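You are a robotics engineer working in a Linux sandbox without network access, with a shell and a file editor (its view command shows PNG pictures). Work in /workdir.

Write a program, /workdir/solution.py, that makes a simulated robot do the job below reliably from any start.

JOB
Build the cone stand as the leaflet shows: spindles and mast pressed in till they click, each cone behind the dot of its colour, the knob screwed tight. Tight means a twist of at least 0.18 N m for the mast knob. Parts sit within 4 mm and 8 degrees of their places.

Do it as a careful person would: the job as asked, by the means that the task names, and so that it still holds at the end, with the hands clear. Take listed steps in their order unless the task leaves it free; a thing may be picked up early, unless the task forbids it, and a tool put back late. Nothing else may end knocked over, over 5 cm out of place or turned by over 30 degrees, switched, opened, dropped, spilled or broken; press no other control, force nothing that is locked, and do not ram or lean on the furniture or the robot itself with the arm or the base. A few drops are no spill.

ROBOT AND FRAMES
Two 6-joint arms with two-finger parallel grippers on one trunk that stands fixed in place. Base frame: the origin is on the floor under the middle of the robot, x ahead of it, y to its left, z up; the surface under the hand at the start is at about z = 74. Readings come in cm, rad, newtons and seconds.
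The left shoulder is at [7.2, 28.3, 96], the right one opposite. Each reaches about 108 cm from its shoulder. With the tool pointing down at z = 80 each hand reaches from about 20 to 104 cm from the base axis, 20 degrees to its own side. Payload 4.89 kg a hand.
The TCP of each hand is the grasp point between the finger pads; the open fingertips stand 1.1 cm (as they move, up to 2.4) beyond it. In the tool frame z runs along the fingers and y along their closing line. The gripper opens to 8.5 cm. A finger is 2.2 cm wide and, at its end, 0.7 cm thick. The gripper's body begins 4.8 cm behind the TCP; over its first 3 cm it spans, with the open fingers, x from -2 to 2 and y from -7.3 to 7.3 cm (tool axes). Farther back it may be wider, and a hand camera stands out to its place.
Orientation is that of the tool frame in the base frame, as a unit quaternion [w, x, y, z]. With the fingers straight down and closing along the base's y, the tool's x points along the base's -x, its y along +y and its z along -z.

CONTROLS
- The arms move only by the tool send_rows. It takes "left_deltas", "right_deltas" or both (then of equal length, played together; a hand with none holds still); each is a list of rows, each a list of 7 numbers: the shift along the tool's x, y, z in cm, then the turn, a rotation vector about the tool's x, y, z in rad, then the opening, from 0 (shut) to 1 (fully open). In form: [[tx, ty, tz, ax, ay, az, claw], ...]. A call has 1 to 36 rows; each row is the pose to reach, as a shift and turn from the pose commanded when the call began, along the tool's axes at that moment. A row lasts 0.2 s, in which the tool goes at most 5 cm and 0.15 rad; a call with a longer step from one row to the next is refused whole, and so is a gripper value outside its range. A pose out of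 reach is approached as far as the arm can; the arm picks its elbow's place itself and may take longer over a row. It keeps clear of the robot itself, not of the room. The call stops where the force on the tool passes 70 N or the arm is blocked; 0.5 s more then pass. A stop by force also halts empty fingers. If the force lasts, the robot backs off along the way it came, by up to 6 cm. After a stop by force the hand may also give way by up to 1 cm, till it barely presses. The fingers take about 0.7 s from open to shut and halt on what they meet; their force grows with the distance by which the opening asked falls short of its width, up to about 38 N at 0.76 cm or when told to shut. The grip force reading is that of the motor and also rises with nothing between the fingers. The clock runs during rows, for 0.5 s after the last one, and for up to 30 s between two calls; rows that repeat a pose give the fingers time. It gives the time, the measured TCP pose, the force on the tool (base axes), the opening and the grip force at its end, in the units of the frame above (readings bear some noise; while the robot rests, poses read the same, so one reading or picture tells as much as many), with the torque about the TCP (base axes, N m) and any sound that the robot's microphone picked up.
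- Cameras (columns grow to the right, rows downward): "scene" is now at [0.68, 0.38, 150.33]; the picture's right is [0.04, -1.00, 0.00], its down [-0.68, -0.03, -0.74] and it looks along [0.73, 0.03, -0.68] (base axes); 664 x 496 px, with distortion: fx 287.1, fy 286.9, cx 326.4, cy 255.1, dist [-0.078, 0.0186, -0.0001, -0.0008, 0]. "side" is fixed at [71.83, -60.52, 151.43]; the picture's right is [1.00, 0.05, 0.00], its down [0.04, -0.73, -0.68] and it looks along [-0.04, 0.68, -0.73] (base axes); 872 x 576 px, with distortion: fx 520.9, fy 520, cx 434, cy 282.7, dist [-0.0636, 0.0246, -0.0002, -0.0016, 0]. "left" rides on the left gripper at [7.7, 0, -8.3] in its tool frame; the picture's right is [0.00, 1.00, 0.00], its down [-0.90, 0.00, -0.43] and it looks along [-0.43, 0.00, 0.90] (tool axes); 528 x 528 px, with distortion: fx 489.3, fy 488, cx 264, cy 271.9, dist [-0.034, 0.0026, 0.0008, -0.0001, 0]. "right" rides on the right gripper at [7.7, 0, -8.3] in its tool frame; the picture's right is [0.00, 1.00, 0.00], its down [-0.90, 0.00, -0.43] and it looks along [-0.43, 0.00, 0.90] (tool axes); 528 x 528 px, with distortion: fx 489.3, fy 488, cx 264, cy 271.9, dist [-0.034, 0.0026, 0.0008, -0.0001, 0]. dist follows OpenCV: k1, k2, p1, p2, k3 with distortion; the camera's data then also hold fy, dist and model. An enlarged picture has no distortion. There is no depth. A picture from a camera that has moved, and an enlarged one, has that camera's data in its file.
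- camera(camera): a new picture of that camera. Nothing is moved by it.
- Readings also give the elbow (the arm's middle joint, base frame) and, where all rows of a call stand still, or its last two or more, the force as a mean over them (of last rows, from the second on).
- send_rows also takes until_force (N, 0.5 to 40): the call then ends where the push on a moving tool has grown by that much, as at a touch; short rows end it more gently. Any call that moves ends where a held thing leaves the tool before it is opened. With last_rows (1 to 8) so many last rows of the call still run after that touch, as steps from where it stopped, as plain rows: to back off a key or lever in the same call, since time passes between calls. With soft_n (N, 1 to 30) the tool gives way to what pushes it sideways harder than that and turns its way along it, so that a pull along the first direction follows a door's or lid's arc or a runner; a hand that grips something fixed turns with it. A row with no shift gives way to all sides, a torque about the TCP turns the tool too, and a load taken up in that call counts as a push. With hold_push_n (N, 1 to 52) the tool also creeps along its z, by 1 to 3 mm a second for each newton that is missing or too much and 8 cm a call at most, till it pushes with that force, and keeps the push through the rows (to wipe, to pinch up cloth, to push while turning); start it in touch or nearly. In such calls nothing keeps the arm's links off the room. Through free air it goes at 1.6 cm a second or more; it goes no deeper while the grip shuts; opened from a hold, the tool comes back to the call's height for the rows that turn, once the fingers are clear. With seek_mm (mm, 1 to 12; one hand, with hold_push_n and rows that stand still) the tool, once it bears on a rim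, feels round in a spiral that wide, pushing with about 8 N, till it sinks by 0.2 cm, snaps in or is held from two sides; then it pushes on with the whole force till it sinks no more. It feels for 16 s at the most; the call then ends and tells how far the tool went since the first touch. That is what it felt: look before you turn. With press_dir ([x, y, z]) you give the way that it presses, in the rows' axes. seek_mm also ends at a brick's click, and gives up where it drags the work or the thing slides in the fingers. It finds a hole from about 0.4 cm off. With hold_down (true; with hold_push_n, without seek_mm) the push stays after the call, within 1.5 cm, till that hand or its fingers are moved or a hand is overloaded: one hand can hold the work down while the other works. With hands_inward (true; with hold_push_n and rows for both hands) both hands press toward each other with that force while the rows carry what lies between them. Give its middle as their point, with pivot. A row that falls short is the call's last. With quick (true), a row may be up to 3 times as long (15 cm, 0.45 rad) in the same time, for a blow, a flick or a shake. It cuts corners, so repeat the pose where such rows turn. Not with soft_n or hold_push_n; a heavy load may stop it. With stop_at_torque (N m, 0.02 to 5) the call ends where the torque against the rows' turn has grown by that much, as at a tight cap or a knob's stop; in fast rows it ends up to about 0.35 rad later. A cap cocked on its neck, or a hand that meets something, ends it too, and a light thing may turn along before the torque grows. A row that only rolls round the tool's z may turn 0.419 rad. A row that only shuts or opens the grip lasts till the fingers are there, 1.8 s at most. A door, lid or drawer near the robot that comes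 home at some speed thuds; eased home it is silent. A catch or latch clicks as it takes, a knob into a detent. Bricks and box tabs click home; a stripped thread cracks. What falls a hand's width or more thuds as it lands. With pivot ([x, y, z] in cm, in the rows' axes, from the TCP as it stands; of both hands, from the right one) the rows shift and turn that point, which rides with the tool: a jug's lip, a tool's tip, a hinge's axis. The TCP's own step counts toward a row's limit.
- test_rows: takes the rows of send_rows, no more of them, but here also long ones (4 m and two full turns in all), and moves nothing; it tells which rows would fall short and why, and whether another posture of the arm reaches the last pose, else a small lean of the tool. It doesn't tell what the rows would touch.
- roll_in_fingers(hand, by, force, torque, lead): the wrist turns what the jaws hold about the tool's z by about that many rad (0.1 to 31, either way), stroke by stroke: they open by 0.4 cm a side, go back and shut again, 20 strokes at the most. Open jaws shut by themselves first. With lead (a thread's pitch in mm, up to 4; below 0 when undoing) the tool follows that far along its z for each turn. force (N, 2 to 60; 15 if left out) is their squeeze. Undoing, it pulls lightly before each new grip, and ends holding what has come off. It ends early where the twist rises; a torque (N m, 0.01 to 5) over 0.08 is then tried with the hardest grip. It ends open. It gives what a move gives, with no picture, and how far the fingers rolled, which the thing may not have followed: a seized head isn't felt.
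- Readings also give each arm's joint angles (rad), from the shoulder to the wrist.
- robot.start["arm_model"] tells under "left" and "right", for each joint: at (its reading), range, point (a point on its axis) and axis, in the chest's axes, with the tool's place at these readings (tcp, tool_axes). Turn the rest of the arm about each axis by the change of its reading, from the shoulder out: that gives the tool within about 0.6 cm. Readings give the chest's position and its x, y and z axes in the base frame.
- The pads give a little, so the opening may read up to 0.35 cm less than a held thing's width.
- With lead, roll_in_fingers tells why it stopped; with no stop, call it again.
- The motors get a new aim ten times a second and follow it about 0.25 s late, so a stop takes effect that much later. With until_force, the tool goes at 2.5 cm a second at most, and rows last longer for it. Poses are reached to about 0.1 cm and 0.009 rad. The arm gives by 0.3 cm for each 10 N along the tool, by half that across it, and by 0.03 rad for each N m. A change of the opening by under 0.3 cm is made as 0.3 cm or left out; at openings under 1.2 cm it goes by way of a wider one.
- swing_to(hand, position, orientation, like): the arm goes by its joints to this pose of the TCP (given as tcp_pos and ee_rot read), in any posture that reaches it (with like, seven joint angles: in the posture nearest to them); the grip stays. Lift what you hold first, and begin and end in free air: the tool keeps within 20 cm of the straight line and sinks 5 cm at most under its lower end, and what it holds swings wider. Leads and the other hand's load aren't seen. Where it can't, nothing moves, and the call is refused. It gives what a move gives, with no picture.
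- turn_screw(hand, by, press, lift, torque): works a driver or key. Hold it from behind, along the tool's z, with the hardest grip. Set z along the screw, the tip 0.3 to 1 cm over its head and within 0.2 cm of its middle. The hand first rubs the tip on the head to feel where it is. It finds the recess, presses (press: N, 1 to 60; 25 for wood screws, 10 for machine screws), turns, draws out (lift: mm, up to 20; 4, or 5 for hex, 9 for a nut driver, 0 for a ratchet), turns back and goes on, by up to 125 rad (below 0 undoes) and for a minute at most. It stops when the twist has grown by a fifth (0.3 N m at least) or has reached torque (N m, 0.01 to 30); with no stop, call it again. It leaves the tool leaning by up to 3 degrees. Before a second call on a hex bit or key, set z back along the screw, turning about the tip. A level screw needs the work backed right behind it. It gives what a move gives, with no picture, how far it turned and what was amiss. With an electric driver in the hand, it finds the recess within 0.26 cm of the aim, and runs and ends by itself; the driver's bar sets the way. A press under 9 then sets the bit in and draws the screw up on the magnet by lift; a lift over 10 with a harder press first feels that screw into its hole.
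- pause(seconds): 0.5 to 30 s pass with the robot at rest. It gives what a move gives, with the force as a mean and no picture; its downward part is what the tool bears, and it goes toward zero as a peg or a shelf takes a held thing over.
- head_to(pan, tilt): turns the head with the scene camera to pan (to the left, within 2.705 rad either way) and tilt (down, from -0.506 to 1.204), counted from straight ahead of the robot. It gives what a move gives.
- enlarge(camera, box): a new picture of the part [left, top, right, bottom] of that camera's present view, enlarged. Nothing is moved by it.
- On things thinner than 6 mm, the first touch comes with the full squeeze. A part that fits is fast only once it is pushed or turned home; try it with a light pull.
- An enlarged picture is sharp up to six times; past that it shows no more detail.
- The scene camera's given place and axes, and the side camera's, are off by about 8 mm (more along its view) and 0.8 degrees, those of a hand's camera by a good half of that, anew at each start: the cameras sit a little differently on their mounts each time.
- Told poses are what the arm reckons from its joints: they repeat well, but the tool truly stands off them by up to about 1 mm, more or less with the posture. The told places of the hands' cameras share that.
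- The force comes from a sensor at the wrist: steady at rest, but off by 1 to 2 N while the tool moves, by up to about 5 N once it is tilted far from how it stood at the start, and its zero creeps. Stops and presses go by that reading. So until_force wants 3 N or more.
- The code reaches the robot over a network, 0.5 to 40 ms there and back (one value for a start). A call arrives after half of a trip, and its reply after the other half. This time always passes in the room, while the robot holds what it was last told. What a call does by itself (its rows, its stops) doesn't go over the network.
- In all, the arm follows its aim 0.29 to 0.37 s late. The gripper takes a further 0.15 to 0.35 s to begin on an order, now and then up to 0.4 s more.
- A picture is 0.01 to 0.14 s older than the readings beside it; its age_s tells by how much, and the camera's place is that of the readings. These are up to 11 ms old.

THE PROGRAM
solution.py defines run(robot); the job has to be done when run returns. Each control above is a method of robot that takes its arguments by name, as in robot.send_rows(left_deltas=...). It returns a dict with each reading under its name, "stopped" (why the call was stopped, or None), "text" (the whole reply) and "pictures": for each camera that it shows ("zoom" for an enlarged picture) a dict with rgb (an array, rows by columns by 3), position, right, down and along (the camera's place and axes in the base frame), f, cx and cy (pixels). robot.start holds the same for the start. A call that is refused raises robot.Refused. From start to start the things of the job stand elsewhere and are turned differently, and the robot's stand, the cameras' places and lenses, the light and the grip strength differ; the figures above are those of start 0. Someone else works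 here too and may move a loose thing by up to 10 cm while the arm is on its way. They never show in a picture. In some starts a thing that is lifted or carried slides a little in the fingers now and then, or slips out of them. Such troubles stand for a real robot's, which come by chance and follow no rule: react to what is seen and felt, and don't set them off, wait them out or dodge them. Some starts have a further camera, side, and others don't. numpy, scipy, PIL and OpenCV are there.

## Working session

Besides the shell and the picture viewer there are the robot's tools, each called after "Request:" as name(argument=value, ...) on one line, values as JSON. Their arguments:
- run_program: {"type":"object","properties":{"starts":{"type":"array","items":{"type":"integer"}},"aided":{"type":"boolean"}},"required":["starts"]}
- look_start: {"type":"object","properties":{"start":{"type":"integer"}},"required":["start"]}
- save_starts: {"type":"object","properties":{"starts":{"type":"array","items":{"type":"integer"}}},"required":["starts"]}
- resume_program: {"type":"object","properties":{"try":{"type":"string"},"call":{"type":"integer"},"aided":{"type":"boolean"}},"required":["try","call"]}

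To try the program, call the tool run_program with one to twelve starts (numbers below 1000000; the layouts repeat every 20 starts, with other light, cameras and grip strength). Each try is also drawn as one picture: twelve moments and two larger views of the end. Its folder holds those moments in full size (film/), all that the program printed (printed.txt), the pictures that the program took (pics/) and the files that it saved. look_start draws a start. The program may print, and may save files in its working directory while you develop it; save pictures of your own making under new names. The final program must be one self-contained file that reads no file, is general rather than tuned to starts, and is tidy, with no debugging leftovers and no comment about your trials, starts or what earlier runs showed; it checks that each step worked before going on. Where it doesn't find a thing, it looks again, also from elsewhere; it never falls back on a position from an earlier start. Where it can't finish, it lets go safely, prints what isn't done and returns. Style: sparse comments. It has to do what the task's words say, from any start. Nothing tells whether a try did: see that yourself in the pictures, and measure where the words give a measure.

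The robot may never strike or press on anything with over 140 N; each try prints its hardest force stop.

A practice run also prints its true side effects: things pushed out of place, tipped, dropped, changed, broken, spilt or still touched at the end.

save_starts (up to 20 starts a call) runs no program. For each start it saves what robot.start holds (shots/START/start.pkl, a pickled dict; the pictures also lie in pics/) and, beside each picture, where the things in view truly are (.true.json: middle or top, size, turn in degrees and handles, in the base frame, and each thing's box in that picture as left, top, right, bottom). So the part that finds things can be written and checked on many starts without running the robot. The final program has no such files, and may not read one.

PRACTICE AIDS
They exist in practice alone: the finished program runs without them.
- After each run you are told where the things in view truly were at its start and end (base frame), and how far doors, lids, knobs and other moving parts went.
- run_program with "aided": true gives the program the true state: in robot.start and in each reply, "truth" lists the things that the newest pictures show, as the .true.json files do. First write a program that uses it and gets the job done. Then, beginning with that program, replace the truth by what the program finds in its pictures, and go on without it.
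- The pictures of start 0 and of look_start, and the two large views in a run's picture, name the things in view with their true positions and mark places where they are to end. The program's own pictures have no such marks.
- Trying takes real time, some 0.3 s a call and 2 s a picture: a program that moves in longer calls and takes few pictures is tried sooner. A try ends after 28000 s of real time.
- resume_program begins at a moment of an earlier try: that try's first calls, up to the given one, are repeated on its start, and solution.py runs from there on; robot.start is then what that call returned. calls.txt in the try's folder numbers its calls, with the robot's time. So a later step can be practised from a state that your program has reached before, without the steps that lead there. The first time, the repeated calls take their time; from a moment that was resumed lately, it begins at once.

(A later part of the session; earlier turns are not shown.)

```bash
cd /workdir && cat src/a_geometry.py src/b_shapes.py
```

```text
"""Builds the cone stand as its leaflet shows. Lengths are in cm, angles in rad."""
import functools
import itertools
import re

import cv2
import numpy as np
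from scipy import ndimage
from scipy.optimize import least_squares
from scipy.spatial.transform import Rotation

UP = np.array([0., 0., 1.])
FLAT = np.array([1., 1., 0.])
DOWN = np.diag([-1., 1., -1.])


class Trouble(Exception):
    """A step went wrong and may be tried again."""


class BaseMoved(Trouble):
    pass


class GiveUp(Trouble):
    pass


def turn(vector):
    return Rotation.from_rotvec(vector).as_matrix()


def rotvec(matrix):
    return Rotation.from_matrix(matrix).as_rotvec()


def spin(angle):
    return turn([0, 0, angle])


def pitch(angle):
    return turn([0, angle, 0])


def norm(vectors):
    return np.linalg.norm(vectors, axis=-1)


def unit(vectors):
    return vectors / (norm(vectors)[..., None] + 1e-12)


def wrap(angle):
    return (angle + np.pi) % (2 * np.pi) - np.pi


def swing(start, end):
    """The shortest rotation vector between two directions."""
    axis = np.cross(start, end)
    return unit(axis) * np.arctan2(norm(axis), start @ end)


def angle_between(first, second):
    return np.arccos(np.clip(first @ second, -1, 1))


class Pose:
    def __init__(self, p=(0, 0, 0), R=np.eye(3)):
        self.p, self.R = np.array(p, float), R

    def __matmul__(self, other):
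        return Pose(self.place(other.p), self.R @ other.R)

    @property
    def axis(self):
        return self.R[:, 2]

    def inverse(self):
        return Pose(-self.p @ self.R, self.R.T)

    def place(self, points):
        return np.asarray(points) @ self.R.T + self.p

    def local(self, points):
        return (points - self.p) @ self.R

    def shifted(self, shift):
        return Pose(self.p + shift, self.R)

    def raised(self, height):
        return self.shifted(height * UP)

    def at_height(self, z):
        return self.raised(z - self.p[2])


def turns(count):
    return [Pose(R=spin(2 * np.pi * k / count)) for k in range(count)]


# Shapes. Each part's origin is the middle of its foot, with z along its axis.

def circle(radius, z, count):
    angle = (np.arange(count) + 0.5) * 2 * np.pi / count
    return np.c_[radius * np.cos(angle), radius * np.sin(angle), np.full(count, z)]


def line(start, end, spacing):
    count = int(np.clip(norm(end - start) / spacing, 3, 20))
    share = (np.arange(count) + 0.5) / count
    return start + share[:, None] * (end - start), np.tile(unit(end - start), (count, 1))


class Drum:
    """An upright frustum; with no height, a circle drawn on a face."""

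    def __init__(self, low, high, radius, top_radius=None, at=(0, 0), rims=(0, 1)):
        self.z, self.r, self.at = (low, high), (radius, top_radius or radius), np.r_[at, 0.]
        self.solid = high > low
        self.rims = rims if self.solid else (0,)

    def gap(self, points):
        z = points[..., 2]
        out = np.hypot(points[..., 0] - self.at[0], points[..., 1] - self.at[1])
        return np.maximum(out - np.interp(z, self.z, self.r), np.maximum(self.z[0] - z, z - self.z[1]))

    def edges(self, eye):
        for k in self.rims:
            rim = circle(self.r[k], self.z[k], int(16 + 10 * self.r[k]))
            yield rim + self.at, unit(np.cross(UP, rim))
        x, y, z = eye - self.at
        if self.z[1] - self.z[0] > 0.5:
            slope = np.diff(self.r)[0] / np.diff(self.z)[0]
            cosine = (self.r[0] + slope * (z - self.z[0])) / max(np.hypot(x, y), 1e-6)
            for side in (-1, 1) if abs(cosine) < 1 else ():
                out = spin(np.arctan2(y, x) + side * np.arccos(cosine))[:, 0]
                yield line(*(self.at + r * out + h * UP for h, r in zip(self.z, self.r)), 0.3)

    def skin(self, spacing):
        rings = [(r, self.z[1]) for r in np.arange(0, self.r[1], spacing)]
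        rings += np.linspace(*zip(self.r, self.z), int(np.diff(self.z)[0] / spacing) + 2).tolist()
        return np.vstack([circle(r, z, int(7 * r / spacing) + 1) for r, z in rings]) + self.at

    def probes(self, margin):
        heights = np.interp([0.2, 0.5, 0.8], [0, 1], self.z)
        radii = np.interp(heights, self.z, self.r)
        radii = radii + margin if margin else radii * 0.6
        return np.vstack([circle(r, z, 6) for r, z in zip(radii, heights)]) + self.at


class Block:
    """An upright box; with no height, a rectangle drawn on a face."""

    def __init__(self, low, high, length, width=None, at=(0, 0)):
        self.half = np.array([length, width or length, high - low]) / 2
        self.middle = np.r_[at, (low + high) / 2]
        self.solid = high > low

    def gap(self, points):
        out = np.abs(points - self.middle) - self.half
        return np.maximum(np.maximum(out[..., 0], out[..., 1]), out[..., 2])

    def edges(self, eye):
        corners = np.unique(list(itertools.product(*zip(-self.half, self.half))), axis=0)
        for start, end in itertools.combinations(corners, 2):
            if np.count_nonzero(start - end) == 1 and norm(start - end) > 0.5:
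                yield line(self.middle + start, self.middle + end, 0.35)

    def skin(self, spacing):
        axes = [np.linspace(-h, h, int(2 * h / spacing) + 2) for h in self.half]
        points = np.stack(np.meshgrid(*axes), -1).reshape(-1, 3) + self.middle
        return points[self.gap(points) > -1e-6]

    def probes(self, margin):
        shares = np.array([s for s in itertools.product((-1, -0.4, 0.4, 1), (-1, 1), (-0.4, 0.6))])
        shares[:, 1] *= 1 if margin else np.sign(shares[:, 0] ** 2 - 0.5) * 0.3 + 0.7
        sideways = np.array([1, 1, 0])
        return self.middle + shares * (self.half + sideways * (margin or -0.3 * np.sqrt(self.half.min())))


class Shape:
    """A union of drums and blocks; the first is the body that has the colour."""

    def __init__(self, *pieces, colour=None, spacing=0.3):
        self.pieces, self.colour = pieces, colour
        self.solids = [piece for piece in pieces if piece.solid]
        self.skin = np.vstack([piece.skin(spacing) for piece in self.solids])
        self.bounds = self.skin.min(0), self.skin.max(0)
        self.middle = np.mean(self.bounds, 0)
        self.radius = norm(self.skin - self.middle).max() + 0.1

    def edges(self, eye):
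        return [np.vstack(column) for column in zip(*(e for piece in self.pieces for e in piece.edges(eye)))]

    def contains(self, points, margin):
        inside = np.ones(points.shape[:-1], bool)
        for k in range(3):
            inside &= np.abs(points[..., k] - self.middle[k]) < self.bounds[1][k] - self.middle[k] + margin
        inside[inside] = np.min([piece.gap(points[inside]) for piece in self.solids], 0) < margin
        return inside


class Group:
    """Shapes fixed to one another."""

    def __init__(self, members):
        self.members = members
        skin = np.vstack([pose.place(shape.skin) for shape, pose in members])
        self.middle = (skin.min(0) + skin.max(0)) / 2
        self.radius = norm(skin - self.middle).max()

    def edges(self, eye):
        found = [(pose, *shape.edges(pose.local(eye))) for shape, pose in self.members]
        return np.vstack([pose.place(p) for pose, p, _ in found]), np.vstack([t @ pose.R.T for pose, _, t in found])

    def contains(self, points, margin):
        return np.any([shape.contains(pose.local(points), margin) for shape, pose in self.members], 0)


PLATE, SOCKET_TOP, SHOULDER = 1.6, 5.6, 15.0
HOLES = [(u, -1.4) for u in (-7.5, 0, 7.5)]
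DOTS = [(u, -5.2) for u in (-7.5, 0, 7.5)]
SOCKET = (0, 3.9)
CONE_COLOURS = 'red', 'yellow', 'blue'

BASE = Shape(Block(0, PLATE, 23, 12), Block(PLATE, SOCKET_TOP, 3, at=SOCKET),
             Block(SOCKET_TOP, SOCKET_TOP, 1.45, at=SOCKET),
             *(Drum(PLATE, PLATE, 0.43, at=hole) for hole in HOLES),
             *(Drum(PLATE, PLATE, 0.55, at=dot) for dot in DOTS), colour='white')
BASE_MARKS = np.array([(*mark, PLATE) for mark in HOLES + DOTS] + [(*SOCKET, SOCKET_TOP)])


class Kind:
    """A kind of part. Heights count from its foot.

    grip: the height at which it is held, and how far behind the fingertips that point lies
    play: how much higher it may be held
    entry: how far above its seat it meets what it goes onto or into
    sides: in how many turns about its axis it is alike; twists: the turns at which the fingers fit on it
    rests: the other ways it can lie, as the tilt of its axis and the height of its foot"""

    def __init__(self, name, shape, width, grip, play, entry, sides=24, twists=(0,), rests=(), squeeze=0., clicks=False):
        self.name, self.shape, self.width, self.grip, self.play = name, shape, width, grip, play
        self.entry, self.sides, self.rests, self.squeeze, self.clicks = entry, sides, rests, squeeze, clicks
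        self.twists, self.alike, self.opening = twists, turns(sides), width + 1.7

    def stances(self, z, fallen):
        """Lists of the poses in which it can stand, or lie, at height z."""
        many = turns(int(14 * self.shape.radius) + 8)
        if not fallen:
            return [[Pose(z * UP, turned.R) for turned in {1: many, 4: turns(12)[:3]}.get(self.sides, turns(1))]]
        return [[turned @ Pose((z + height) * UP, pitch(tilt)) for turned in (many if tilt < 3 else turns(1))]
                for tilt, height in self.rests]


SPINDLE = Kind('spindle', Shape(Drum(1.2, 7.75, 0.6, rims=(0,)), Drum(7.75, 8.2, 0.6, 0.42, rims=(1,)),
                                Drum(0, 1.2, 0.4, rims=(0,)), colour='white'),
               width=1.2, grip=(6.7, 1.0), play=0.9, entry=1.2, rests=[(np.pi / 2, 0.6)], clicks=True)
PAD = Kind('felt pad', Shape(Drum(0, 0.6, 2.8, 2.77), Drum(0.6, 0.6, 0.66), colour='black'),
           width=5.4, grip=(0.3, 0.45), play=0.35, entry=7.0, squeeze=5.25)
HOLDER = Kind('cone holder', Shape(Drum(0, 2.8, 1.55, 1.28, rims=(0,)), Drum(2.8, 3.1, 1.28, 1.15, rims=(1,)),
                                   Drum(3.1, 3.1, 0.655), Drum(0, 0, 0.655), colour='grey'),
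              width=2.95, grip=(1.5, 0.8), play=0.6, entry=6.4, rests=[(1.667, 1.54), (np.pi, 3.1)])
CONES = {colour: Kind(f'{colour} cone',
                      Shape(Drum(0.35, 7.55, 2.6, 2.2, rims=(0,)), Drum(7.55, 7.85, 2.2, 2.05, rims=(1,)),
                            Drum(0, 0.35, 2.68, rims=(0,)), Drum(7.85, 8.5, 1.25, rims=(1,)), Drum(8.5, 8.5, 0.82),
                            colour=colour),
                      width=4.75, grip=(6.6, 1.0), play=0.6, entry=6.4, rests=[(1.635, 2.7)])
         for colour in CONE_COLOURS}
MAST = Kind('mast', Shape(Block(0, SHOULDER, 1.38), Block(SHOULDER, 17.05, 0.98), Drum(17.05, 17.9, 0.28, rims=()),
                          Drum(17.9, 18.1, 0.28, 0.21, rims=(1,)), colour='metal'),
            width=1.4, grip=(13.7, 1.0), play=0.9, entry=4.0, sides=4, rests=[(np.pi / 2, 0.7)], clicks=True)
GUIDE = Kind('thread guide', Shape(Block(0, 1.1, 18, 1.6, at=(0, -5.25)), Block(0, 1.1, 1.58, 3.3, at=(0, -2.8)),
                                   Block(0, 2.2, 2.36), Block(2.2, 2.2, 1.06), Block(0, 0, 1.06), colour='teal'),
             width=2.4, grip=(1.3, 0.9), play=0.6, entry=3.1, sides=1, twists=(np.pi / 2, -np.pi / 2))
KNOB = Kind('knob', Shape(Drum(0.45, 1.6, 1.39, 1.37), Drum(0, 0.45, 0.83, rims=(0,)), Drum(1.6, 1.6, 0.335),
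                          Drum(0, 0, 0.335), colour='black'),
            width=2.7, grip=(1.05, 0.5), play=0.4, entry=0.9, rests=[(np.pi / 2, 1.39), (np.pi, 1.6)])
KIT = {**dict.fromkeys(CONES.values(), 1), MAST: 1, PAD: 3, SPINDLE: 3, HOLDER: 3, GUIDE: 1, KNOB: 1}


class Part:
    def __init__(self, kind):
        self.kind, self.shape = kind, kind.shape
        self.pose = None
        self.seat = None
        self.last_seen = None
        self.failed_grips = []
        self.hint = np.array([70., 0, 0])

    def lose(self, near):
        self.pose, self.last_seen, self.hint = None, near, near

    @property
    def middle(self):
        return self.pose.place(self.shape.middle)

    @property
    def span(self):
        heights = self.pose.place(self.shape.skin)[:, 2]
        return heights.min(), heights.max()


def fingertip(width):
    """How far the fingertips stand beyond the TCP."""
    return 1.1 + 0.91 * (np.sqrt(5.715 ** 2 - (width / 2 - 0.45) ** 2) - 4.27)


@functools.lru_cache(maxsize=64)
def fingers(width, opening):
    """The room that the fingers take on their way between two openings."""
    tip, sweep, pieces = fingertip(width), (opening - width) / 2, []
    for side in -1, 1:
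        for low, high, breadth, inner, outer in ((tip - 0.6, tip, 2.2, 0, 0.7), (tip - 4, tip - 0.6, 2.2, 0, 1.45),
                                                 (-4.8, tip - 3.9, 3.6, -0.3, 3.1)):
            middle = side * (width + sweep + inner + outer) / 2
            pieces.append(Block(low, high, breadth, outer + sweep - inner, at=(0, middle)))
    return Shape(*pieces, spacing=0.5)


PALM = Shape(Block(-8, -5.3, 4, 14.6), Drum(-16, -8, 4.2), Block(-11.8, -7.7, 17, 4, at=(2.4, 0)), spacing=0.9)
```

```bash
cd /workdir && cat src/c_vision.py src/d_hand.py
```

```text
# Vision

MOUNT = Pose([7.67, 0, -8.26], pitch(np.radians(-25.5)) @ spin(np.pi / 2))
SIGHT = np.r_[0.08, 0.16, 0.28, np.arange(0.45, 70, 0.35)]
PROFILE = np.arange(-14, 14.1, 0.5)

# Ranges of log(red / green), log(blue / green) and log(brightness), each less that of the mat.
COLOURS = {'mat': ((-0.17, -0.12, -2), (0.14, 0.1, 0.7)),
           'white': ((0.17, 0.03, -0.3), (0.43, 0.25, 3)),
           'grey': ((0.16, 0.06, -3), (0.43, 0.28, 0.6)),
           'black': ((0.18, 0.06, -3), (0.43, 0.28, 0.1)),
           'metal': ((0.12, -0.2, -3), (0.55, 0.25, 3)),
           'red': ((0.65, -0.15, -3), (3, 0.4, 3)),
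           'yellow': ((0.2, -3, -3), (0.8, -0.25, 3)),
           'blue': ((-0.5, 0.35, -3), (0.25, 3, 3)),
           'teal': ((-3, 0.05, -3), (-0.15, 0.33, 3))}


def sample(image, pixels):
    flat = pixels.reshape(-1, pixels.shape[-2], 2).astype(np.float32)
    values = cv2.remap(image, flat, None, cv2.INTER_LINEAR, borderMode=cv2.BORDER_REPLICATE)
    return values.reshape(pixels.shape[:-1] + image.shape[2:])


class View:
    """A hand camera's picture. The mount is the hand's, so a later calibration applies to it too."""

    def __init__(self, hand, picture):
        axes = np.array([picture['right'], picture['down'], picture['along']]).T
        self.hand, self.tool = hand, Pose(hand.pose.p, turn(rotvec(axes @ MOUNT.R.T)))
        self.fingers = fingers(hand.width, hand.width)
        self.focal = np.array([picture['f'], picture['fy']])
        self.centre = np.array([picture['cx'], picture['cy']])
        self.dist = picture['dist']
        self.rgb = cv2.GaussianBlur(picture['rgb'].astype(np.float32), (0, 0), 0.7)
        self.size = np.array(self.rgb.shape[1::-1])
        self.slopes = [cv2.Scharr(self.rgb, -1, *d, scale=1 / 32) for d in ((1, 0), (0, 1))]
        self.grain = max(1.5, 2 * np.median(norm(self.slopes[0])))
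        logs = np.log(self.rgb + 12)
        self.tones = np.dstack([logs[..., 0] - logs[..., 1], logs[..., 2] - logs[..., 1], logs.mean(-1)])

    def mask(self, colour):
        low, high = self.hand.mat_tone + np.array(COLOURS[colour])
        return cv2.inRange(self.tones, low, high).astype(np.float32) / 255

    def directions(self, blur):
        """Each pixel's edge direction, as the cosine and sine of twice its angle, faded where edges are weak."""
        gx, gy = self.slopes
        xx, yy, xy = (cv2.GaussianBlur((a * b).sum(-1), (0, 0), blur) for a, b in ((gx, gx), (gy, gy), (gx, gy)))
        return np.float32(np.dstack([xx - yy, 2 * xy]) / (xx + yy + 6 * self.grain ** 2)[..., None])

    @property
    def camera(self):
        return self.tool @ self.hand.mount

    def project(self, points, camera=None):
        q = (camera or self.camera).local(points)
        depth = np.maximum(q[..., 2], 0.1)
        x, y = np.clip(q[..., 0] / depth, -2, 2), np.clip(q[..., 1] / depth, -2, 2)
        k1, k2, p1, p2, _ = self.dist
        r = x * x + y * y
        gain = 1 + r * (k1 + k2 * r) + 2 * (p1 * y + p2 * x)
        return np.stack([x * gain + p2 * r, y * gain + p1 * r], -1) * self.focal + self.centre

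    def framed(self, pixels):
        inside = (pixels > 3) & (pixels < self.size - 4)
        return inside[..., 0] & inside[..., 1]

    def hidden(self, points, bodies, margin):
        sight = unit(self.camera.p - points)
        covered = np.zeros(len(points), bool)
        for shape, pose in bodies:
            offset = pose.place(shape.middle) - points
            along = (offset * sight).sum(1)
            near = norm(offset - np.maximum(along, 0)[:, None] * sight) < shape.radius + margin
            if near.any():
                steps = SIGHT[(SIGHT > along[near].min() - shape.radius) & (SIGHT < along[near].max() + shape.radius)]
                rays = pose.local(points[near])[:, None] + steps[:, None] * (sight[near] @ pose.R)[:, None]
                covered[near] |= shape.contains(rays, margin).any(1)
        return covered

    def outline(self, shape, pose, others=None):
        """The visible edge points, their normals in the picture, and the share that nothing else hides."""
        points, tangents = shape.edges(pose.local(self.camera.p))
        points, tangents = pose.place(points), tangents @ pose.R.T
        own = ~self.hidden(points, [(shape, pose)], -0.02)
        points, tangents = points[own], tangents[own]
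        pixels = self.project(points)
        along = (self.project(points + 0.01 * tangents) - pixels) * 100
        keep = self.framed(pixels) & (norm(along) > 2)
        if others is not None:
            keep[keep] = ~self.hidden(points[keep], [(self.fingers, self.tool), *others], 0.08)
        return points[keep], unit(along[keep])[:, ::-1] * [1, -1], keep.mean()

    def peaks(self, pixels, normals):
        """Places and strengths of the picture's edges along each normal."""
        places = pixels[:, None] + PROFILE[:, None] * normals[:, None]
        gx, gy = (sample(slope, places) for slope in self.slopes)
        nx, ny = normals.T[..., None, None]
        across, along = norm(gx * nx + gy * ny), norm(gy * nx - gx * ny)
        before, value, after = across[:, :-4], across[:, 2:-2], across[:, 4:]
        is_peak = (value >= across[:, 1:-3]) & (value > across[:, 3:-1]) & (value > before) & (value > after)
        offset = PROFILE[2:-2] + 0.5 * (after - before) / np.maximum(2 * value - before - after, 1e-3) * is_peak
        strength = value ** 2 / (value ** 2 + self.grain ** 2 + 4 * along[:, 2:-2] ** 2)
        return offset, is_peak * strength ** 2 * (value / (value.max(1, keepdims=True) + 1e-3)) ** 0.25


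class Sighting:
    """A pose, with how well its edges match in the two views that suit it best."""

    def __init__(self, pose, matches=()):
        self.pose, self.views = pose, len(matches)
        self.match = np.mean(sorted(matches)[-2:]) if self.views else 0


def fit(shape, guess, views, slack, others=(), frame=np.eye(3), pivot=None, widths=(4, 2, 1, 0.8), seen=0.2):
    """Moves the shape till its edges lie on those of the pictures that show at least the share seen of them.

    slack is the expected error of the guess: shifts along, then turns about, the axes of frame."""
    slack = np.array(slack, float)
    pivot = guess.place(shape.middle) if pivot is None else pivot
    state = np.zeros(6)

    def posed(change):
        shift, twist = (change * slack).reshape(2, 3) @ frame.T
        return Pose(pivot + shift, turn(twist)) @ guess.shifted(-pivot)

    for width in widths:
        pose, nudged, rows = posed(state), [posed(state + d) for d in np.eye(6) * 0.01], {}
        for view in views:
            points, normals, share = view.outline(shape, pose, others)
            if len(points) >= 12 and share >= seen:
                pixels, local = view.project(points), pose.local(points)
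                moved = view.project(np.array([other.place(local) for other in nudged]))
                rows[view] = ((moved - pixels) * normals).sum(-1).T * 100, *view.peaks(pixels, normals)
        if not rows:
            return Sighting(guess)
        views = list(rows)
        slopes, offsets, strengths = (np.vstack(column) for column in zip(*rows.values()))
        step = np.zeros(6)
        for _ in range(6):
            pull = strengths * np.exp(-0.5 * ((offsets - (slopes @ step)[:, None]) / width) ** 2)
            total = pull.sum(1) + 1e-9
            weighted = slopes.T * total / (total + 0.15) / max(width, 1.5) ** 2
            target = (pull * offsets).sum(1) / total
            step = np.linalg.solve(weighted @ slopes + np.eye(6), weighted @ target - state)
        state = state + step
    matches = np.split(pull.max(1), np.cumsum([len(row[0]) for row in rows.values()])[:-1])
    return Sighting(posed(state), [match.mean() for match in matches])


def square_grid(half, step):
    ticks = np.arange(-int(half / step), int(half / step) + 1) * step
    return np.stack(np.meshgrid(ticks, ticks, 0), -1).reshape(-1, 3)


def search(shape, view, stances, centre, radius, count=6):
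    """The poses that look most like the shape: one of the stances, its body shifted to within radius of centre."""
    coarse = 2.5 if shape is BASE else 1
    mask = view.mask(shape.colour)
    colour, directions = cv2.GaussianBlur(mask, (0, 0), 1), view.directions(coarse)
    core, halo = (shape.pieces[0].probes(margin) for margin in (0, 0.9))
    stances = [stance.shifted(-stance.place(core.mean(0)) * FLAT) for stance in stances]

    tile = min(radius, 2)
    tiles = square_grid(radius + tile - 0.01, 2 * tile) + centre * FLAT
    middles = tiles + stances[0].place(core.mean(0))
    pixels, scales = view.project(middles), view.focal[0] / norm(middles - view.camera.p)
    to_colour = sample(cv2.distanceTransform(np.uint8(mask == 0), cv2.DIST_L2, 3), pixels) / scales
    tiles = tiles[(np.abs(pixels / view.size - 0.5) < 0.55).all(1) & (to_colour < 4)]
    spots = tiles[:, None, None] + square_grid(tile, min(0.5 * coarse, 1))[:, None]
    promising = []
    for stance in stances if len(tiles) else ():
        inside, outside = (sample(colour, view.project(spots + stance.place(p))).mean(-1) for p in (core, halo))
        ranks = np.where(inside > 0.45, inside - 0.45 * outside, 0).max(1)
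        promising += [(rank, stance.shifted(shift)) for rank, shift in zip(ranks, tiles) if rank > 0]

    hits = []
    for _, pose in sorted(promising, key=lambda item: -item[0])[:150 if shape is BASE else 500]:
        points, normals, _ = view.outline(shape, pose)
        if len(points) < 20:
            continue
        every = len(points) // 80 + 1
        points, (nx, ny) = np.vstack([points[::every], pose.place(core)]), normals[::every].T
        shifts = square_grid(tile, max(0.07, 1.5 * coarse * norm(points.mean(0) - view.camera.p) / view.focal[0]))
        pixels = view.project(points)
        slopes = np.array([view.project(points + axis) - pixels for axis in np.eye(3)]).reshape(3, -1)
        pixels = pixels + (shifts @ slopes).reshape(len(shifts), -1, 2)
        edges = sample(directions, pixels[:, :len(nx)]).reshape(len(shifts), -1)
        score = edges @ np.c_[nx * nx - ny * ny, 2 * nx * ny].ravel() / len(nx)
        score *= sample(colour, pixels[:, len(nx):]).mean(1)
        hits.append((score.max(), pose.shifted(shifts[score.argmax()])))

    best = []
    for score, pose in sorted(hits, key=lambda item: -item[0]):
        rivals = sum(norm(pose.place(shape.middle) - other.place(shape.middle)) < 1.5 for other in best)
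        if score > 0.12 and len(best) < count and rivals < (1 if len(stances) == 1 else 3):
            best.append(pose)
    return best


def tint(shape, pose, view):
    """The share of the shape's body that has its colour."""
    pixels = view.project(pose.place(shape.pieces[0].probes(0)))
    return sample(view.mask(shape.colour), pixels).mean()


# The arms

FULL_OPENING = 8.5
ROLL_LIMIT = 2.8
LINK_SKIN = 6.5 * np.vstack([-UP, circle(0.7, -0.7, 6), circle(1, 0, 8)])


class Hand:
    def __init__(self, robot, side):
        self.robot, self.side, self.reply = robot, side, robot.start
        self.opening = min(self.width, FULL_OPENING)
        self.mount, self.mat_tone = MOUNT, None
        self.load, self.hold = None, None
        self.sounds = []

        model = robot.start['arm_model'][side]
        joints, tcp = (np.array(model[key]) + robot.start['chest position'] for key in ('point', 'tcp'))
        across = np.array(model['axis'][1]) * np.sign(model['axis'][1][1])
        axis = np.array(model['tool_axes'])[:, 2]
        self.shoulder = joints[0]
        self.links = norm(np.cross(joints[[3, 4]] - joints[[1, 3]], across))
        self.wrist_aside = (joints[5] - joints[0]) @ across
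        self.wrist_ahead = (tcp - joints[5]) @ unit(np.cross(axis, across))
        self.tool_length = (tcp - joints[5]) @ axis
        self.home = Pose([42, 50 * np.sign(self.shoulder[1]), self.shoulder[2] + 13], DOWN)

    def read(self, name):
        return np.array(self.reply[f'{self.side}_{name}'], float)

    @property
    def pose(self):
        return Pose(self.read('tcp_pos'), Rotation.from_quat(np.roll(self.read('ee_rot'), -1)).as_matrix())

    @property
    def width(self):
        return float(self.read('gripper_width'))

    def joints(self, pose):
        """The wrist's three joints for a tool pose, from the tool back, and the arm's heading."""
        wrist = pose.p - self.tool_length * pose.axis
        x, y, _ = wrist - self.shoulder
        heading = np.arctan2(y, x) - np.arcsin(self.wrist_aside / max(np.hypot(x, y), 15))
        across = np.array([-np.sin(heading), np.cos(heading), 0])
        knuckle = wrist - self.wrist_ahead * unit(np.cross(pose.axis, across))
        return wrist, knuckle, knuckle - self.wrist_aside * across, heading

    def spare_reach(self, pose):
        return self.links.sum() - norm(self.joints(pose)[2] - self.shoulder)

    def roll(self, pose):
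        wrist, knuckle = self.joints(pose)[:2]
        x, y, _ = (knuckle - wrist) @ pose.R
        return np.arctan2(y, x)

    def within_reach(self, pose, spare=0.5):
        while (lack := spare - self.spare_reach(pose)) > 0:
            pose = pose.shifted(-(lack + 0.05) * unit((pose.p - self.shoulder) * FLAT))
        return pose

    def body(self, pose, jaws):
        """Points on the fingers, the gripper, the wrist and the forearm."""
        wrist, knuckle, end, _ = self.joints(pose)
        reach, (upper, fore) = end - self.shoulder, self.links
        along = min((upper ** 2 - fore ** 2) / (2 * norm(reach)) + norm(reach) / 2, upper)
        upward = unit(UP - unit(reach) * unit(reach)[2])
        elbow = self.shoulder + along * unit(reach) + np.sqrt(upper ** 2 - along ** 2) * upward
        chain = [(wrist + 5 * pose.axis, wrist, 2), (wrist, knuckle, 4), (knuckle, end, 5), (end, elbow, 12)]
        links = (np.vstack([np.linspace(*link) for link in chain])[:, None] + LINK_SKIN).reshape(-1, 3)
        return np.vstack([pose.place(jaws.skin), pose.place(PALM.skin), links])

    def path(self, start, end):
        """Poses a row apart. The tool turns the way that keeps the wrist within its range."""
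        ends = []
        for pose in start, end:
            lean = swing(-UP, pose.axis)
            level, heading = turn(-lean) @ pose.R @ DOWN, self.joints(pose)[3]
            ends.append(np.r_[pose.p, lean, heading + wrap(np.arctan2(level[1, 0], level[0, 0]) - heading)])
        change = ends[1] - ends[0]
        count = int(max(norm(change[:3]) / 3.5, (norm(change[3:6]) + abs(change[6])) / 0.135)) + 1
        states = np.linspace(*ends, count + 1)[1:]
        return [self.within_reach(Pose(s[:3], turn(s[3:6]) @ spin(s[6]) @ DOWN)) for s in states]

    def send(self, steps, **options):
        """Plays steps, each a shift and a rotation vector in the tool's axes. Tells whether the call was stopped."""
        rows = np.c_[np.array(steps, float), np.full(len(steps), self.opening / FULL_OPENING)]
        self.reply = self.robot.send_rows(**{f'{self.side}_deltas': rows.tolist()}, **options)
        for text in self.reply['text'].splitlines():
            if text.startswith('heard'):
                self.sounds += re.findall('snap|click|pop|crack', text)
        return self.reply['stopped'] is not None

    def follow(self, poses, **options):
        back = self.pose.inverse()
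        steps = [back @ pose for pose in poses]
        return self.send([np.r_[step.p, rotvec(step.R)] for step in steps], **options)

    def go(self, goal):
        for _ in range(5):
            poses = self.path(self.pose, goal)
            if self.follow(poses[:21] + poses[:21][-1:] * 2):
                raise Trouble(f'the {self.side} hand was stopped: {self.reply["stopped"]}')
            if len(poses) <= 21 and norm(self.pose.p - poses[-1].p) < 0.6:
                return
        raise Trouble(f'the {self.side} hand does not get where it should')

    def settle(self, goal, point=(0, 0, 0)):
        """Goes to goal and corrects till the given point of the tool is exactly where it should be."""
        self.go(goal)
        for _ in range(2):
            error = goal.place(point) - self.pose.place(point)
            if angle_between(goal.axis, self.pose.axis) > 0.006:
                self.go(goal)
            elif norm(error * [1, 1, 0.3]) > 0.025:
                self.follow([self.pose.shifted(error)] * 3)

    def lower(self, z, force=5, gently=0.6):
        """Sinks straight to z, slowly over the last stretch, or till it touches. Gives how far it fell short."""
        pose = self.pose
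        drop = pose.p[2] - z
        if drop > 0:
            fast = max(drop - gently, 0)
            depths = np.r_[np.linspace(0, fast, int(np.ceil(fast / 2)) + 1)[1:],
                           np.linspace(fast, drop, int(np.ceil((drop - fast) / 0.15)) + 1)[1:], drop]
            self.follow([pose.raised(-depth) for depth in depths], until_force=force)
        return self.pose.p[2] - z

    def press(self, force, rows=8, **options):
        self.send(np.zeros((rows, 6)), hold_push_n=force, press_dir=(-UP @ self.pose.R).tolist(), **options)

    def set_opening(self, opening):
        if opening != self.opening:
            self.opening = opening
            self.send(np.zeros((1, 6)))

    def look(self):
        view = View(self, self.robot.camera(camera=self.side)['pictures'][self.side])
        green = (view.tones[..., 0] < -0.1) & (view.tones[..., 1] < 0.1)
        if self.mat_tone is None and green.any():
            self.mat_tone = np.median(view.tones[green], 0)
        return view
```

```bash
cd /workdir && cat src/e_table.py devtail.py mk.py dev.py t_plan.py
```

```text
# Obstacles and grips

CELL, CORNER, CELLS = 0.25, np.array([20., -85.]), np.array([420, 680])
TRAY_HEIGHT = 1.7
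TILTS = 0, 0.15, -0.15, 0.3, -0.3, 0.45, -0.45
STEEP_TILTS = 0.65, -0.65, 0.8, -0.8, 0.95, -0.95, 1.1, -1.1, 1.25, -1.25


def cells(points):
    index = np.clip(np.rint((points[..., :2] - CORNER) / CELL).astype(int), 0, CELLS - 1)
    return index[..., 0], index[..., 1]


def disc(radius):
    return cv2.getStructuringElement(cv2.MORPH_ELLIPSE, (2 * round(radius / CELL) + 1,) * 2)


class Table:
    """Where the mat is bare, where something flat lies on it, and where the leaflet rises."""

    def __init__(self, views, base):
        self.z = base.p[2]
        self.points = np.dstack([np.moveaxis(np.indices(CELLS), 0, -1) * CELL + CORNER, np.full(CELLS, self.z)])
        seen, mat, white = np.zeros((3, *CELLS))
        for view in views:
            pixels = view.project(self.points)
            free = np.ones(view.rgb.shape[:2], np.float32)
            for piece in view.fingers.pieces:
                corners = view.project(view.tool.place(piece.skin(9)))
                cv2.fillConvexPoly(free, cv2.convexHull(np.int32(corners)), 0)
            shown = view.framed(pixels) & (sample(free, pixels) > 0.5)
            smooth = cv2.medianBlur(np.uint8(view.mask('mat')), 7)
            seen += shown
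            mat += shown & (sample(smooth, pixels) > 0)
            white += shown & (sample(view.mask('white'), pixels) > 0.5)
        covered = cv2.morphologyEx(np.uint8(mat <= 0.15 * seen), cv2.MORPH_CLOSE, disc(0.25))
        self.covered = (covered & cv2.dilate(cv2.morphologyEx(covered, cv2.MORPH_OPEN, disc(2)), disc(1))) > 0

        paper = self.covered & (white > 0.5 * seen) & ~BASE.contains(base.local(self.points), 1.5)
        paper = cv2.morphologyEx(cv2.morphologyEx(np.uint8(paper), cv2.MORPH_OPEN, disc(0.5)), cv2.MORPH_CLOSE, disc(2))
        labels = ndimage.label(paper)[0]
        paper = (labels > 0) & (np.bincount(labels.ravel())[labels] * CELL ** 2 > 120)
        behind = np.maximum.accumulate(paper, 0).cumsum(0) * CELL
        self.leaflet = np.where(behind > 0, np.minimum(1 + 1.8 * behind, 27), 0)

    def can_bear(self, shape, pose):
        skin = pose.place(shape.skin)
        foot = skin[skin[:, 2].argmin()]
        return -0.6 < foot[2] - self.z < 3.2 and self.leaflet[cells(pose.place(shape.middle))] < 4

    def heights(self, floor=None):
        """Flat things count as high as a tray, unless a part that stands on one shows them to be lower."""
        flat = TRAY_HEIGHT if floor is None or floor < self.z + 0.4 else min(floor - self.z, TRAY_HEIGHT)
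        return np.float32(self.z + np.maximum(self.covered * flat, self.leaflet))


class Relief:
    """The height of all that is in the way, widened by a few margins."""
    MARGINS = 0.25, 0.75, 1.5, 2.75

    def __init__(self, heights, bodies):
        for shape, pose in bodies:
            skin = pose.place(shape.skin)
            np.maximum.at(heights, cells(skin), skin[:, 2])
        self.layers = np.dstack([cv2.dilate(heights, disc(margin)) for margin in self.MARGINS])

    def depth(self, points):
        return (self.layers[cells(points)] - points[:, 2:]).max(0)


def grip_pose(kind, twist, tilt):
    """The tool's pose in the part's frame."""
    R = spin(twist) @ DOWN @ pitch(tilt)
    return Pose(kind.grip[0] * UP - R[:, 2] * (fingertip(kind.width) - kind.grip[1]), R)


def rate(hand, tool, kind, relief):
    """The cost of gripping or letting go at this pose, and the lift that keeps the fingers off what is below."""
    lean = angle_between(tool.axis, -UP)
    if lean > 1.3 or abs(tool.R[2, 1]) > 0.3:
        return np.inf, 0
    spare, roll = hand.spare_reach(tool.raised(max(kind.entry, 4) + 1.5)), abs(hand.roll(tool))
    if spare < 0.7 or roll > ROLL_LIMIT - 0.3 * lean:
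        return np.inf, 0
    depth = relief.depth(hand.body(tool, fingers(kind.width, kind.opening)))
    lift = max(0, depth[0] + 0.1)
    if lift > kind.play:
        return np.inf, 0
    crowding = np.clip(depth[1:] - lift, 0, 0.5) @ [8, 3, 0.8]
    strain = 0.25 * max(0, 3 - spare) + 0.01 * norm(tool.p - hand.shoulder) + 0.15 * roll
    return crowding + 2 * lift + 5 * lean + 20 * abs(tool.R[2, 1]) + strain, lift


def best_release(hand, grip, kind, goals, relief, screwing):
    """The cost of the best of these goals, and its number. Screwing wants an upright tool that is wound back."""
    costs = []
    for goal in goals:
        tool = goal @ grip
        cost = rate(hand, tool, kind, relief)[0]
        if screwing:
            cost += 2 * (ROLL_LIMIT - hand.roll(tool)) if angle_between(tool.axis, -UP) < 0.1 else np.inf
        costs.append(cost)
    return min(costs), int(np.argmin(costs))


# ---- development wrapper
import pickle, time, sys, traceback
np.set_printoptions(precision=2, suppress=True, linewidth=250)
LOG = open('log.txt', 'w') if 'QUIET' not in globals() else sys.stdout
REC, NOW = [], [0, 0]
def log(*a): print('%3d %5.1f' % (len(REC), NOW[0]), *a, file=LOG, flush=True)
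def pp(p): return 'None' if p is None else '%s ax%s yaw%.0f' % (p.p, p.axis, np.degrees(np.arctan2(p.R[1, 0], p.R[0, 0])))
class Spy:
    def __init__(s, robot): s.r, s.start, s.Refused = robot, robot.start, robot.Refused
    def camera(s, **k):
        r = s.r.camera(**k); q = dict(r); q['pictures'] = {c: {a: b for a, b in p.items() if a != 'rgb'} for c, p in r['pictures'].items()}
        REC.append(('camera', k, q)); log('  cam', k['camera'], sum(e[0] == 'camera' for e in REC) - 1); return r
    def __getattr__(s, name):
        def call(**k):
            r = getattr(s.r, name)(**k); REC.append((name, k, {a: b for a, b in r.items() if a != 'pictures'})); NOW[0] = r.get('t', NOW[0])
            side = 'left' if 'left_deltas' in k or k.get('hand') == 'left' else 'right'
            extra = [l for l in r['text'].split('\n') if l and not l.startswith(('t:', 'left_', 'right_', 'chest', 'head', 'left joints', 'right joints'))]
            rows = k.get(side + '_deltas', [[]])
            log('  mv', side[0], len(rows), np.array(rows[-1]), *['%s=%s' % (a, b) for a, b in k.items() if 'deltas' not in a and a != 'press_dir'], '->', np.array(r[side + '_tcp_pos']), 'F', np.array(r[side + '_wrist_force']), 'Tz', r[side + '_torque'][2], 'w', r[side + '_gripper_width'], *[e[:170] for e in extra])
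            return r
        return call
def _wrap(cls, name, show=None):
    f = getattr(cls, name)
    def g(self, *a, **k):
        t = time.process_time()
        try: r = f(self, *a, **k)
        except Trouble as e:
            if not hasattr(e, 'logged'): e.logged = 1; log('!!', name, type(e).__name__, e); print('%.0f' % NOW[0], name, e)
            raise
        if show: log(name, show(self, r, *a), '(%.1fs)' % (time.process_time() - t))
        return r
    setattr(cls, name, g)
FITS = []
_fit = fit
def fit(shape, guess, views, *a, **k):
    s = _fit(shape, guess, views, *a, **k); FITS.append((shape, guess, views, s)); del FITS[:-40]; return s
def ms(n): return np.array([f[3].match for f in FITS[-n:]])
B = Builder
_wrap(B, 'find', lambda s, r, kind, *a: (kind.name, [pp(p.pose) for p in s.parts if p.kind is kind and p.seat is None]))
_wrap(B, 'find_base', lambda s, r, *a: (r, pp(s.base)))
_wrap(B, 'calibrate', lambda s, r, h: (h.side, len(r), h.mount.p - MOUNT.p, pp(s.base)))
_wrap(B, 'track_base', lambda s, r, *a: '%s m%s' % (pp(r), ms(1)))
_wrap(B, 'examine', lambda s, r, p, v: '%s %s m%s tint%.2f' % (p.kind.name, pp(p.pose), ms(2), tint(p.shape, p.pose, v[0])))
_wrap(B, 'plan', lambda s, r, p, *a: (p.kind.name, r and (r[0].side, pp(p.pose @ r[2] @ r[1]))))
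_wrap(B, 'take', lambda s, r, p, h, *a: 'hold ' + pp(h.hold))
_wrap(B, 'check_hold', lambda s, r, h, v: 'hold %s tight%.2f slid%.2f' % (pp(h.hold), ms(13)[0], ms(12).max()))
_wrap(B, 'sits', lambda s, r, h, p: '%s m%s off%s' % (r, ms(1), FITS[-1][3].pose.place(p.shape.middle) - FITS[-1][1].place(p.shape.middle)))
_wrap(B, 'step', lambda s, r, k, seat: '==== DONE ' + k.name)
for n in 'insert', 'screw', 'carry', 'put_in', 'hunt', 'recover', 'survey', 'push_home', 'move_aside', 'refind_base': _wrap(B, n, lambda *a: 'ok')
_run = run
def run(robot):
    t = time.time()
    try: _run(Spy(robot))
    except BaseException: log(traceback.format_exc()); raise
    finally:
        if 'QUIET' not in globals(): pickle.dump((robot.start, REC), open('rec.pkl', 'wb'))
        log('real %.0f cpu %.0f' % (time.time() - t, time.process_time()))
import glob,sys
s=''.join(open(f).read() for f in sorted(glob.glob('/workdir/src/*.py')))
if 'final' not in sys.argv: s+=open('/workdir/devtail.py').read()
open('/workdir/solution.py','w').write(s); compile(s,'solution.py','exec'); print(s.count('\n'),'lines')
import pickle,json,numpy as np,cv2,glob,time,sys
np.set_printoptions(precision=3,suppress=True,linewidth=200)
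for f in sorted(glob.glob('/workdir/src/*.py')): exec(compile(open(f).read(),f,'exec'))
STARTS=[0,1,2,3,4,5,8,9,11,13,16,18]
class FakeHand:
    def __init__(s,side): s.side=side; s.mount=MOUNT
    def set(s,last):
        s.pose=Pose(last[s.side+'_tcp_pos'],Rotation.from_quat(np.roll(last[s.side+'_ee_rot'],-1)).as_matrix()); s.width=last[s.side+'_gripper_width']; return s
def load(path,mounts=None):
    start,rec=pickle.load(open(path,'rb')); H={k:FakeHand(k) for k in ('left','right')}; V=[]
    for e in rec:
        side,last,r=e[:3]; v=View(H[side].set(last),r['pictures'][side]); v.tag=e[3] if len(e)>3 else 'cal'; v.truth=r.get('truth'); v.raw=r['pictures'][side]['rgb']; V.append(v)
    for h in H.values():
        c=[v for v in V if v.hand is h][0].tones; h.mat_tone=np.median(c[(c[...,0]<-.1)&(c[...,1]<.1)],0)
    if mounts:
        for k in H: H[k].mount=Pose(*mounts[k])
    return start,H,V
def load13(s): return load(f'/workdir/runs/013_start{s}/rec.pkl',pickle.load(open(f'/workdir/cal/{s}.pkl','rb')))
NAMES={'cone stand base':'base','spindle':'spindle','felt pad':'pad','cone holder':'holder','embroidery cone':'cone','square mast':'mast','thread guide':'guide','mast knob':'knob'}
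def truths(T):
    out=[]; cones=iter(CONE_COLOURS)
    for t in T:
        k=NAMES[t['name']]; p=np.r_[t['centre'][:2],t['foot_top_z'][0]]; R=spin(np.radians(t['yaw']))
        sh=BASE if k=="base" else ({"spindle":SPINDLE,"pad":PAD,"holder":HOLDER,"mast":MAST,"guide":GUIDE,"knob":KNOB}.get(k) or CONES[next(cones)]).shape
        if k=='guide': p=p+R@[0,2.45,0]
        out.append((k,sh,Pose(p,R),t))
    return out
def draw(view,items,around=None,half=None,size=400,others=()):
    if around is None: c=np.array([263.5,263.5]); h=264
    else: c=view.project(np.array(around)); h=half*489/norm(view.camera.p-around)
    k=size/(2*h); M=np.array([[k,0,size/2-k*c[0]],[0,k,size/2-k*c[1]]])
    im=cv2.warpAffine(view.raw,M,(size,size),flags=cv2.INTER_CUBIC)
    for sh,po in items:
        pts,n,_=view.outline(sh,po,others)
        for u in view.project(pts): cv2.circle(im,tuple(np.round((M@np.r_[u,1])*16).astype(int)),14,(255,0,255),-1,cv2.LINE_AA,4)
    return im
def label(im,t): cv2.putText(im,t,(3,14),0,.45,(0,0,0),3); cv2.putText(im,t,(3,14),0,.45,(255,255,0),1); return im
def sheet(ims,cols,path='/workdir/v/a.png'):
    while len(ims)%cols: ims.append(ims[0]*0)
    cv2.imwrite(path,np.vstack([np.hstack(ims[i:i+cols]) for i in range(0,len(ims),cols)])[...,::-1])
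from dev import *
class Rb: pass
for s in map(int,sys.argv[1:]):
    start,H,V=load13(s); T=truths(start['truth']); Rb.start=start; b=Builder(Rb); t=time.time()
    views=[v for v in V if v.tag=='survey']; close=[v for v in V if v.tag=='cal']; c=np.array([70.,0,0])
    ok=b.find_base(views[::-1],c,60); t1=time.time()-t; e=norm(b.base.p-T[0][2].p); b.set_base(T[0][2]); b.table=Table(V,b.base); out=[]
    for kind in KIT:
        t=time.time(); b.find(kind,(views[::-1] if kind in (PAD,SPINDLE,HOLDER) else views)+(close[:1] if kind is MAST else []),c,60,close)
        out.append('%s %s %.0fs'%(kind.name[:6],' '.join('-' if p.pose is None else '%.1f'%min(norm((p.middle-tt['centre'])[:2]) for _,sh,po,tt in T if sh is kind.shape) for p in b.parts if p.kind is kind),time.time()-t))
    print(s,ok,'%.1f %.0fs'%(e,t1),b.dot_colours(close)[0],' | '.join(out))
    for p in b.parts:
        if p.pose is None: p.pose=[po for _,sh,po,tt in T if sh is p.shape][0]
    steps=[]; out=[]; t=time.time()
    for kinds,z in ([SPINDLE]*3,.4),([PAD]*3,PLATE),([HOLDER]*3,2.2),(list(CONES.values()),2.2): steps+=[(k,Pose((*h,z))) for k,h in zip(kinds,HOLES)]
    steps+=[(k,Pose((*SOCKET,PLATE+z))) for k,z in ((MAST,0),(GUIDE,15),(KNOB,17.2))]
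    for kind,seat in steps:
        part=min((p for p in b.parts if p.kind is kind and p.seat is None),key=lambda p:norm(p.middle-b.base.place(seat.p)))
        pl=b.plan(part,[b.base@seat@a for a in kind.alike],TILTS,kind is KNOB) if part.pose.axis[2]>.8 else None
        tag=''
        if pl is None:
            tag='*'
            for spot in b.free_spots():
                if pl:=b.plan(part,[Pose(spot)@a for a in turns(12)],TILTS if part.pose.axis[2]>.8 else STEEP_TILTS): break
        if pl:
            tool=part.pose@pl[2]@pl[1]; cst,lift=rate(pl[0],tool,kind,b.relief([part],part.span[0]))
            out.append('%s%s%s y%.0f t%.2f c%.1f%s'%(kind.name[:2],tag,pl[0].side[0].upper(),np.degrees(np.arctan2(-tool.R[0,1],tool.R[1,1])),angle_between(pl[1].axis,-UP),cst,' l%.1f'%lift if lift else ''))
        else: out.append(kind.name+' NONE')
        part.seat=seat; b.set_base(b.base)
    print('   ',' | '.join(out),'%.0fs'%(time.time()-t),flush=True)
```

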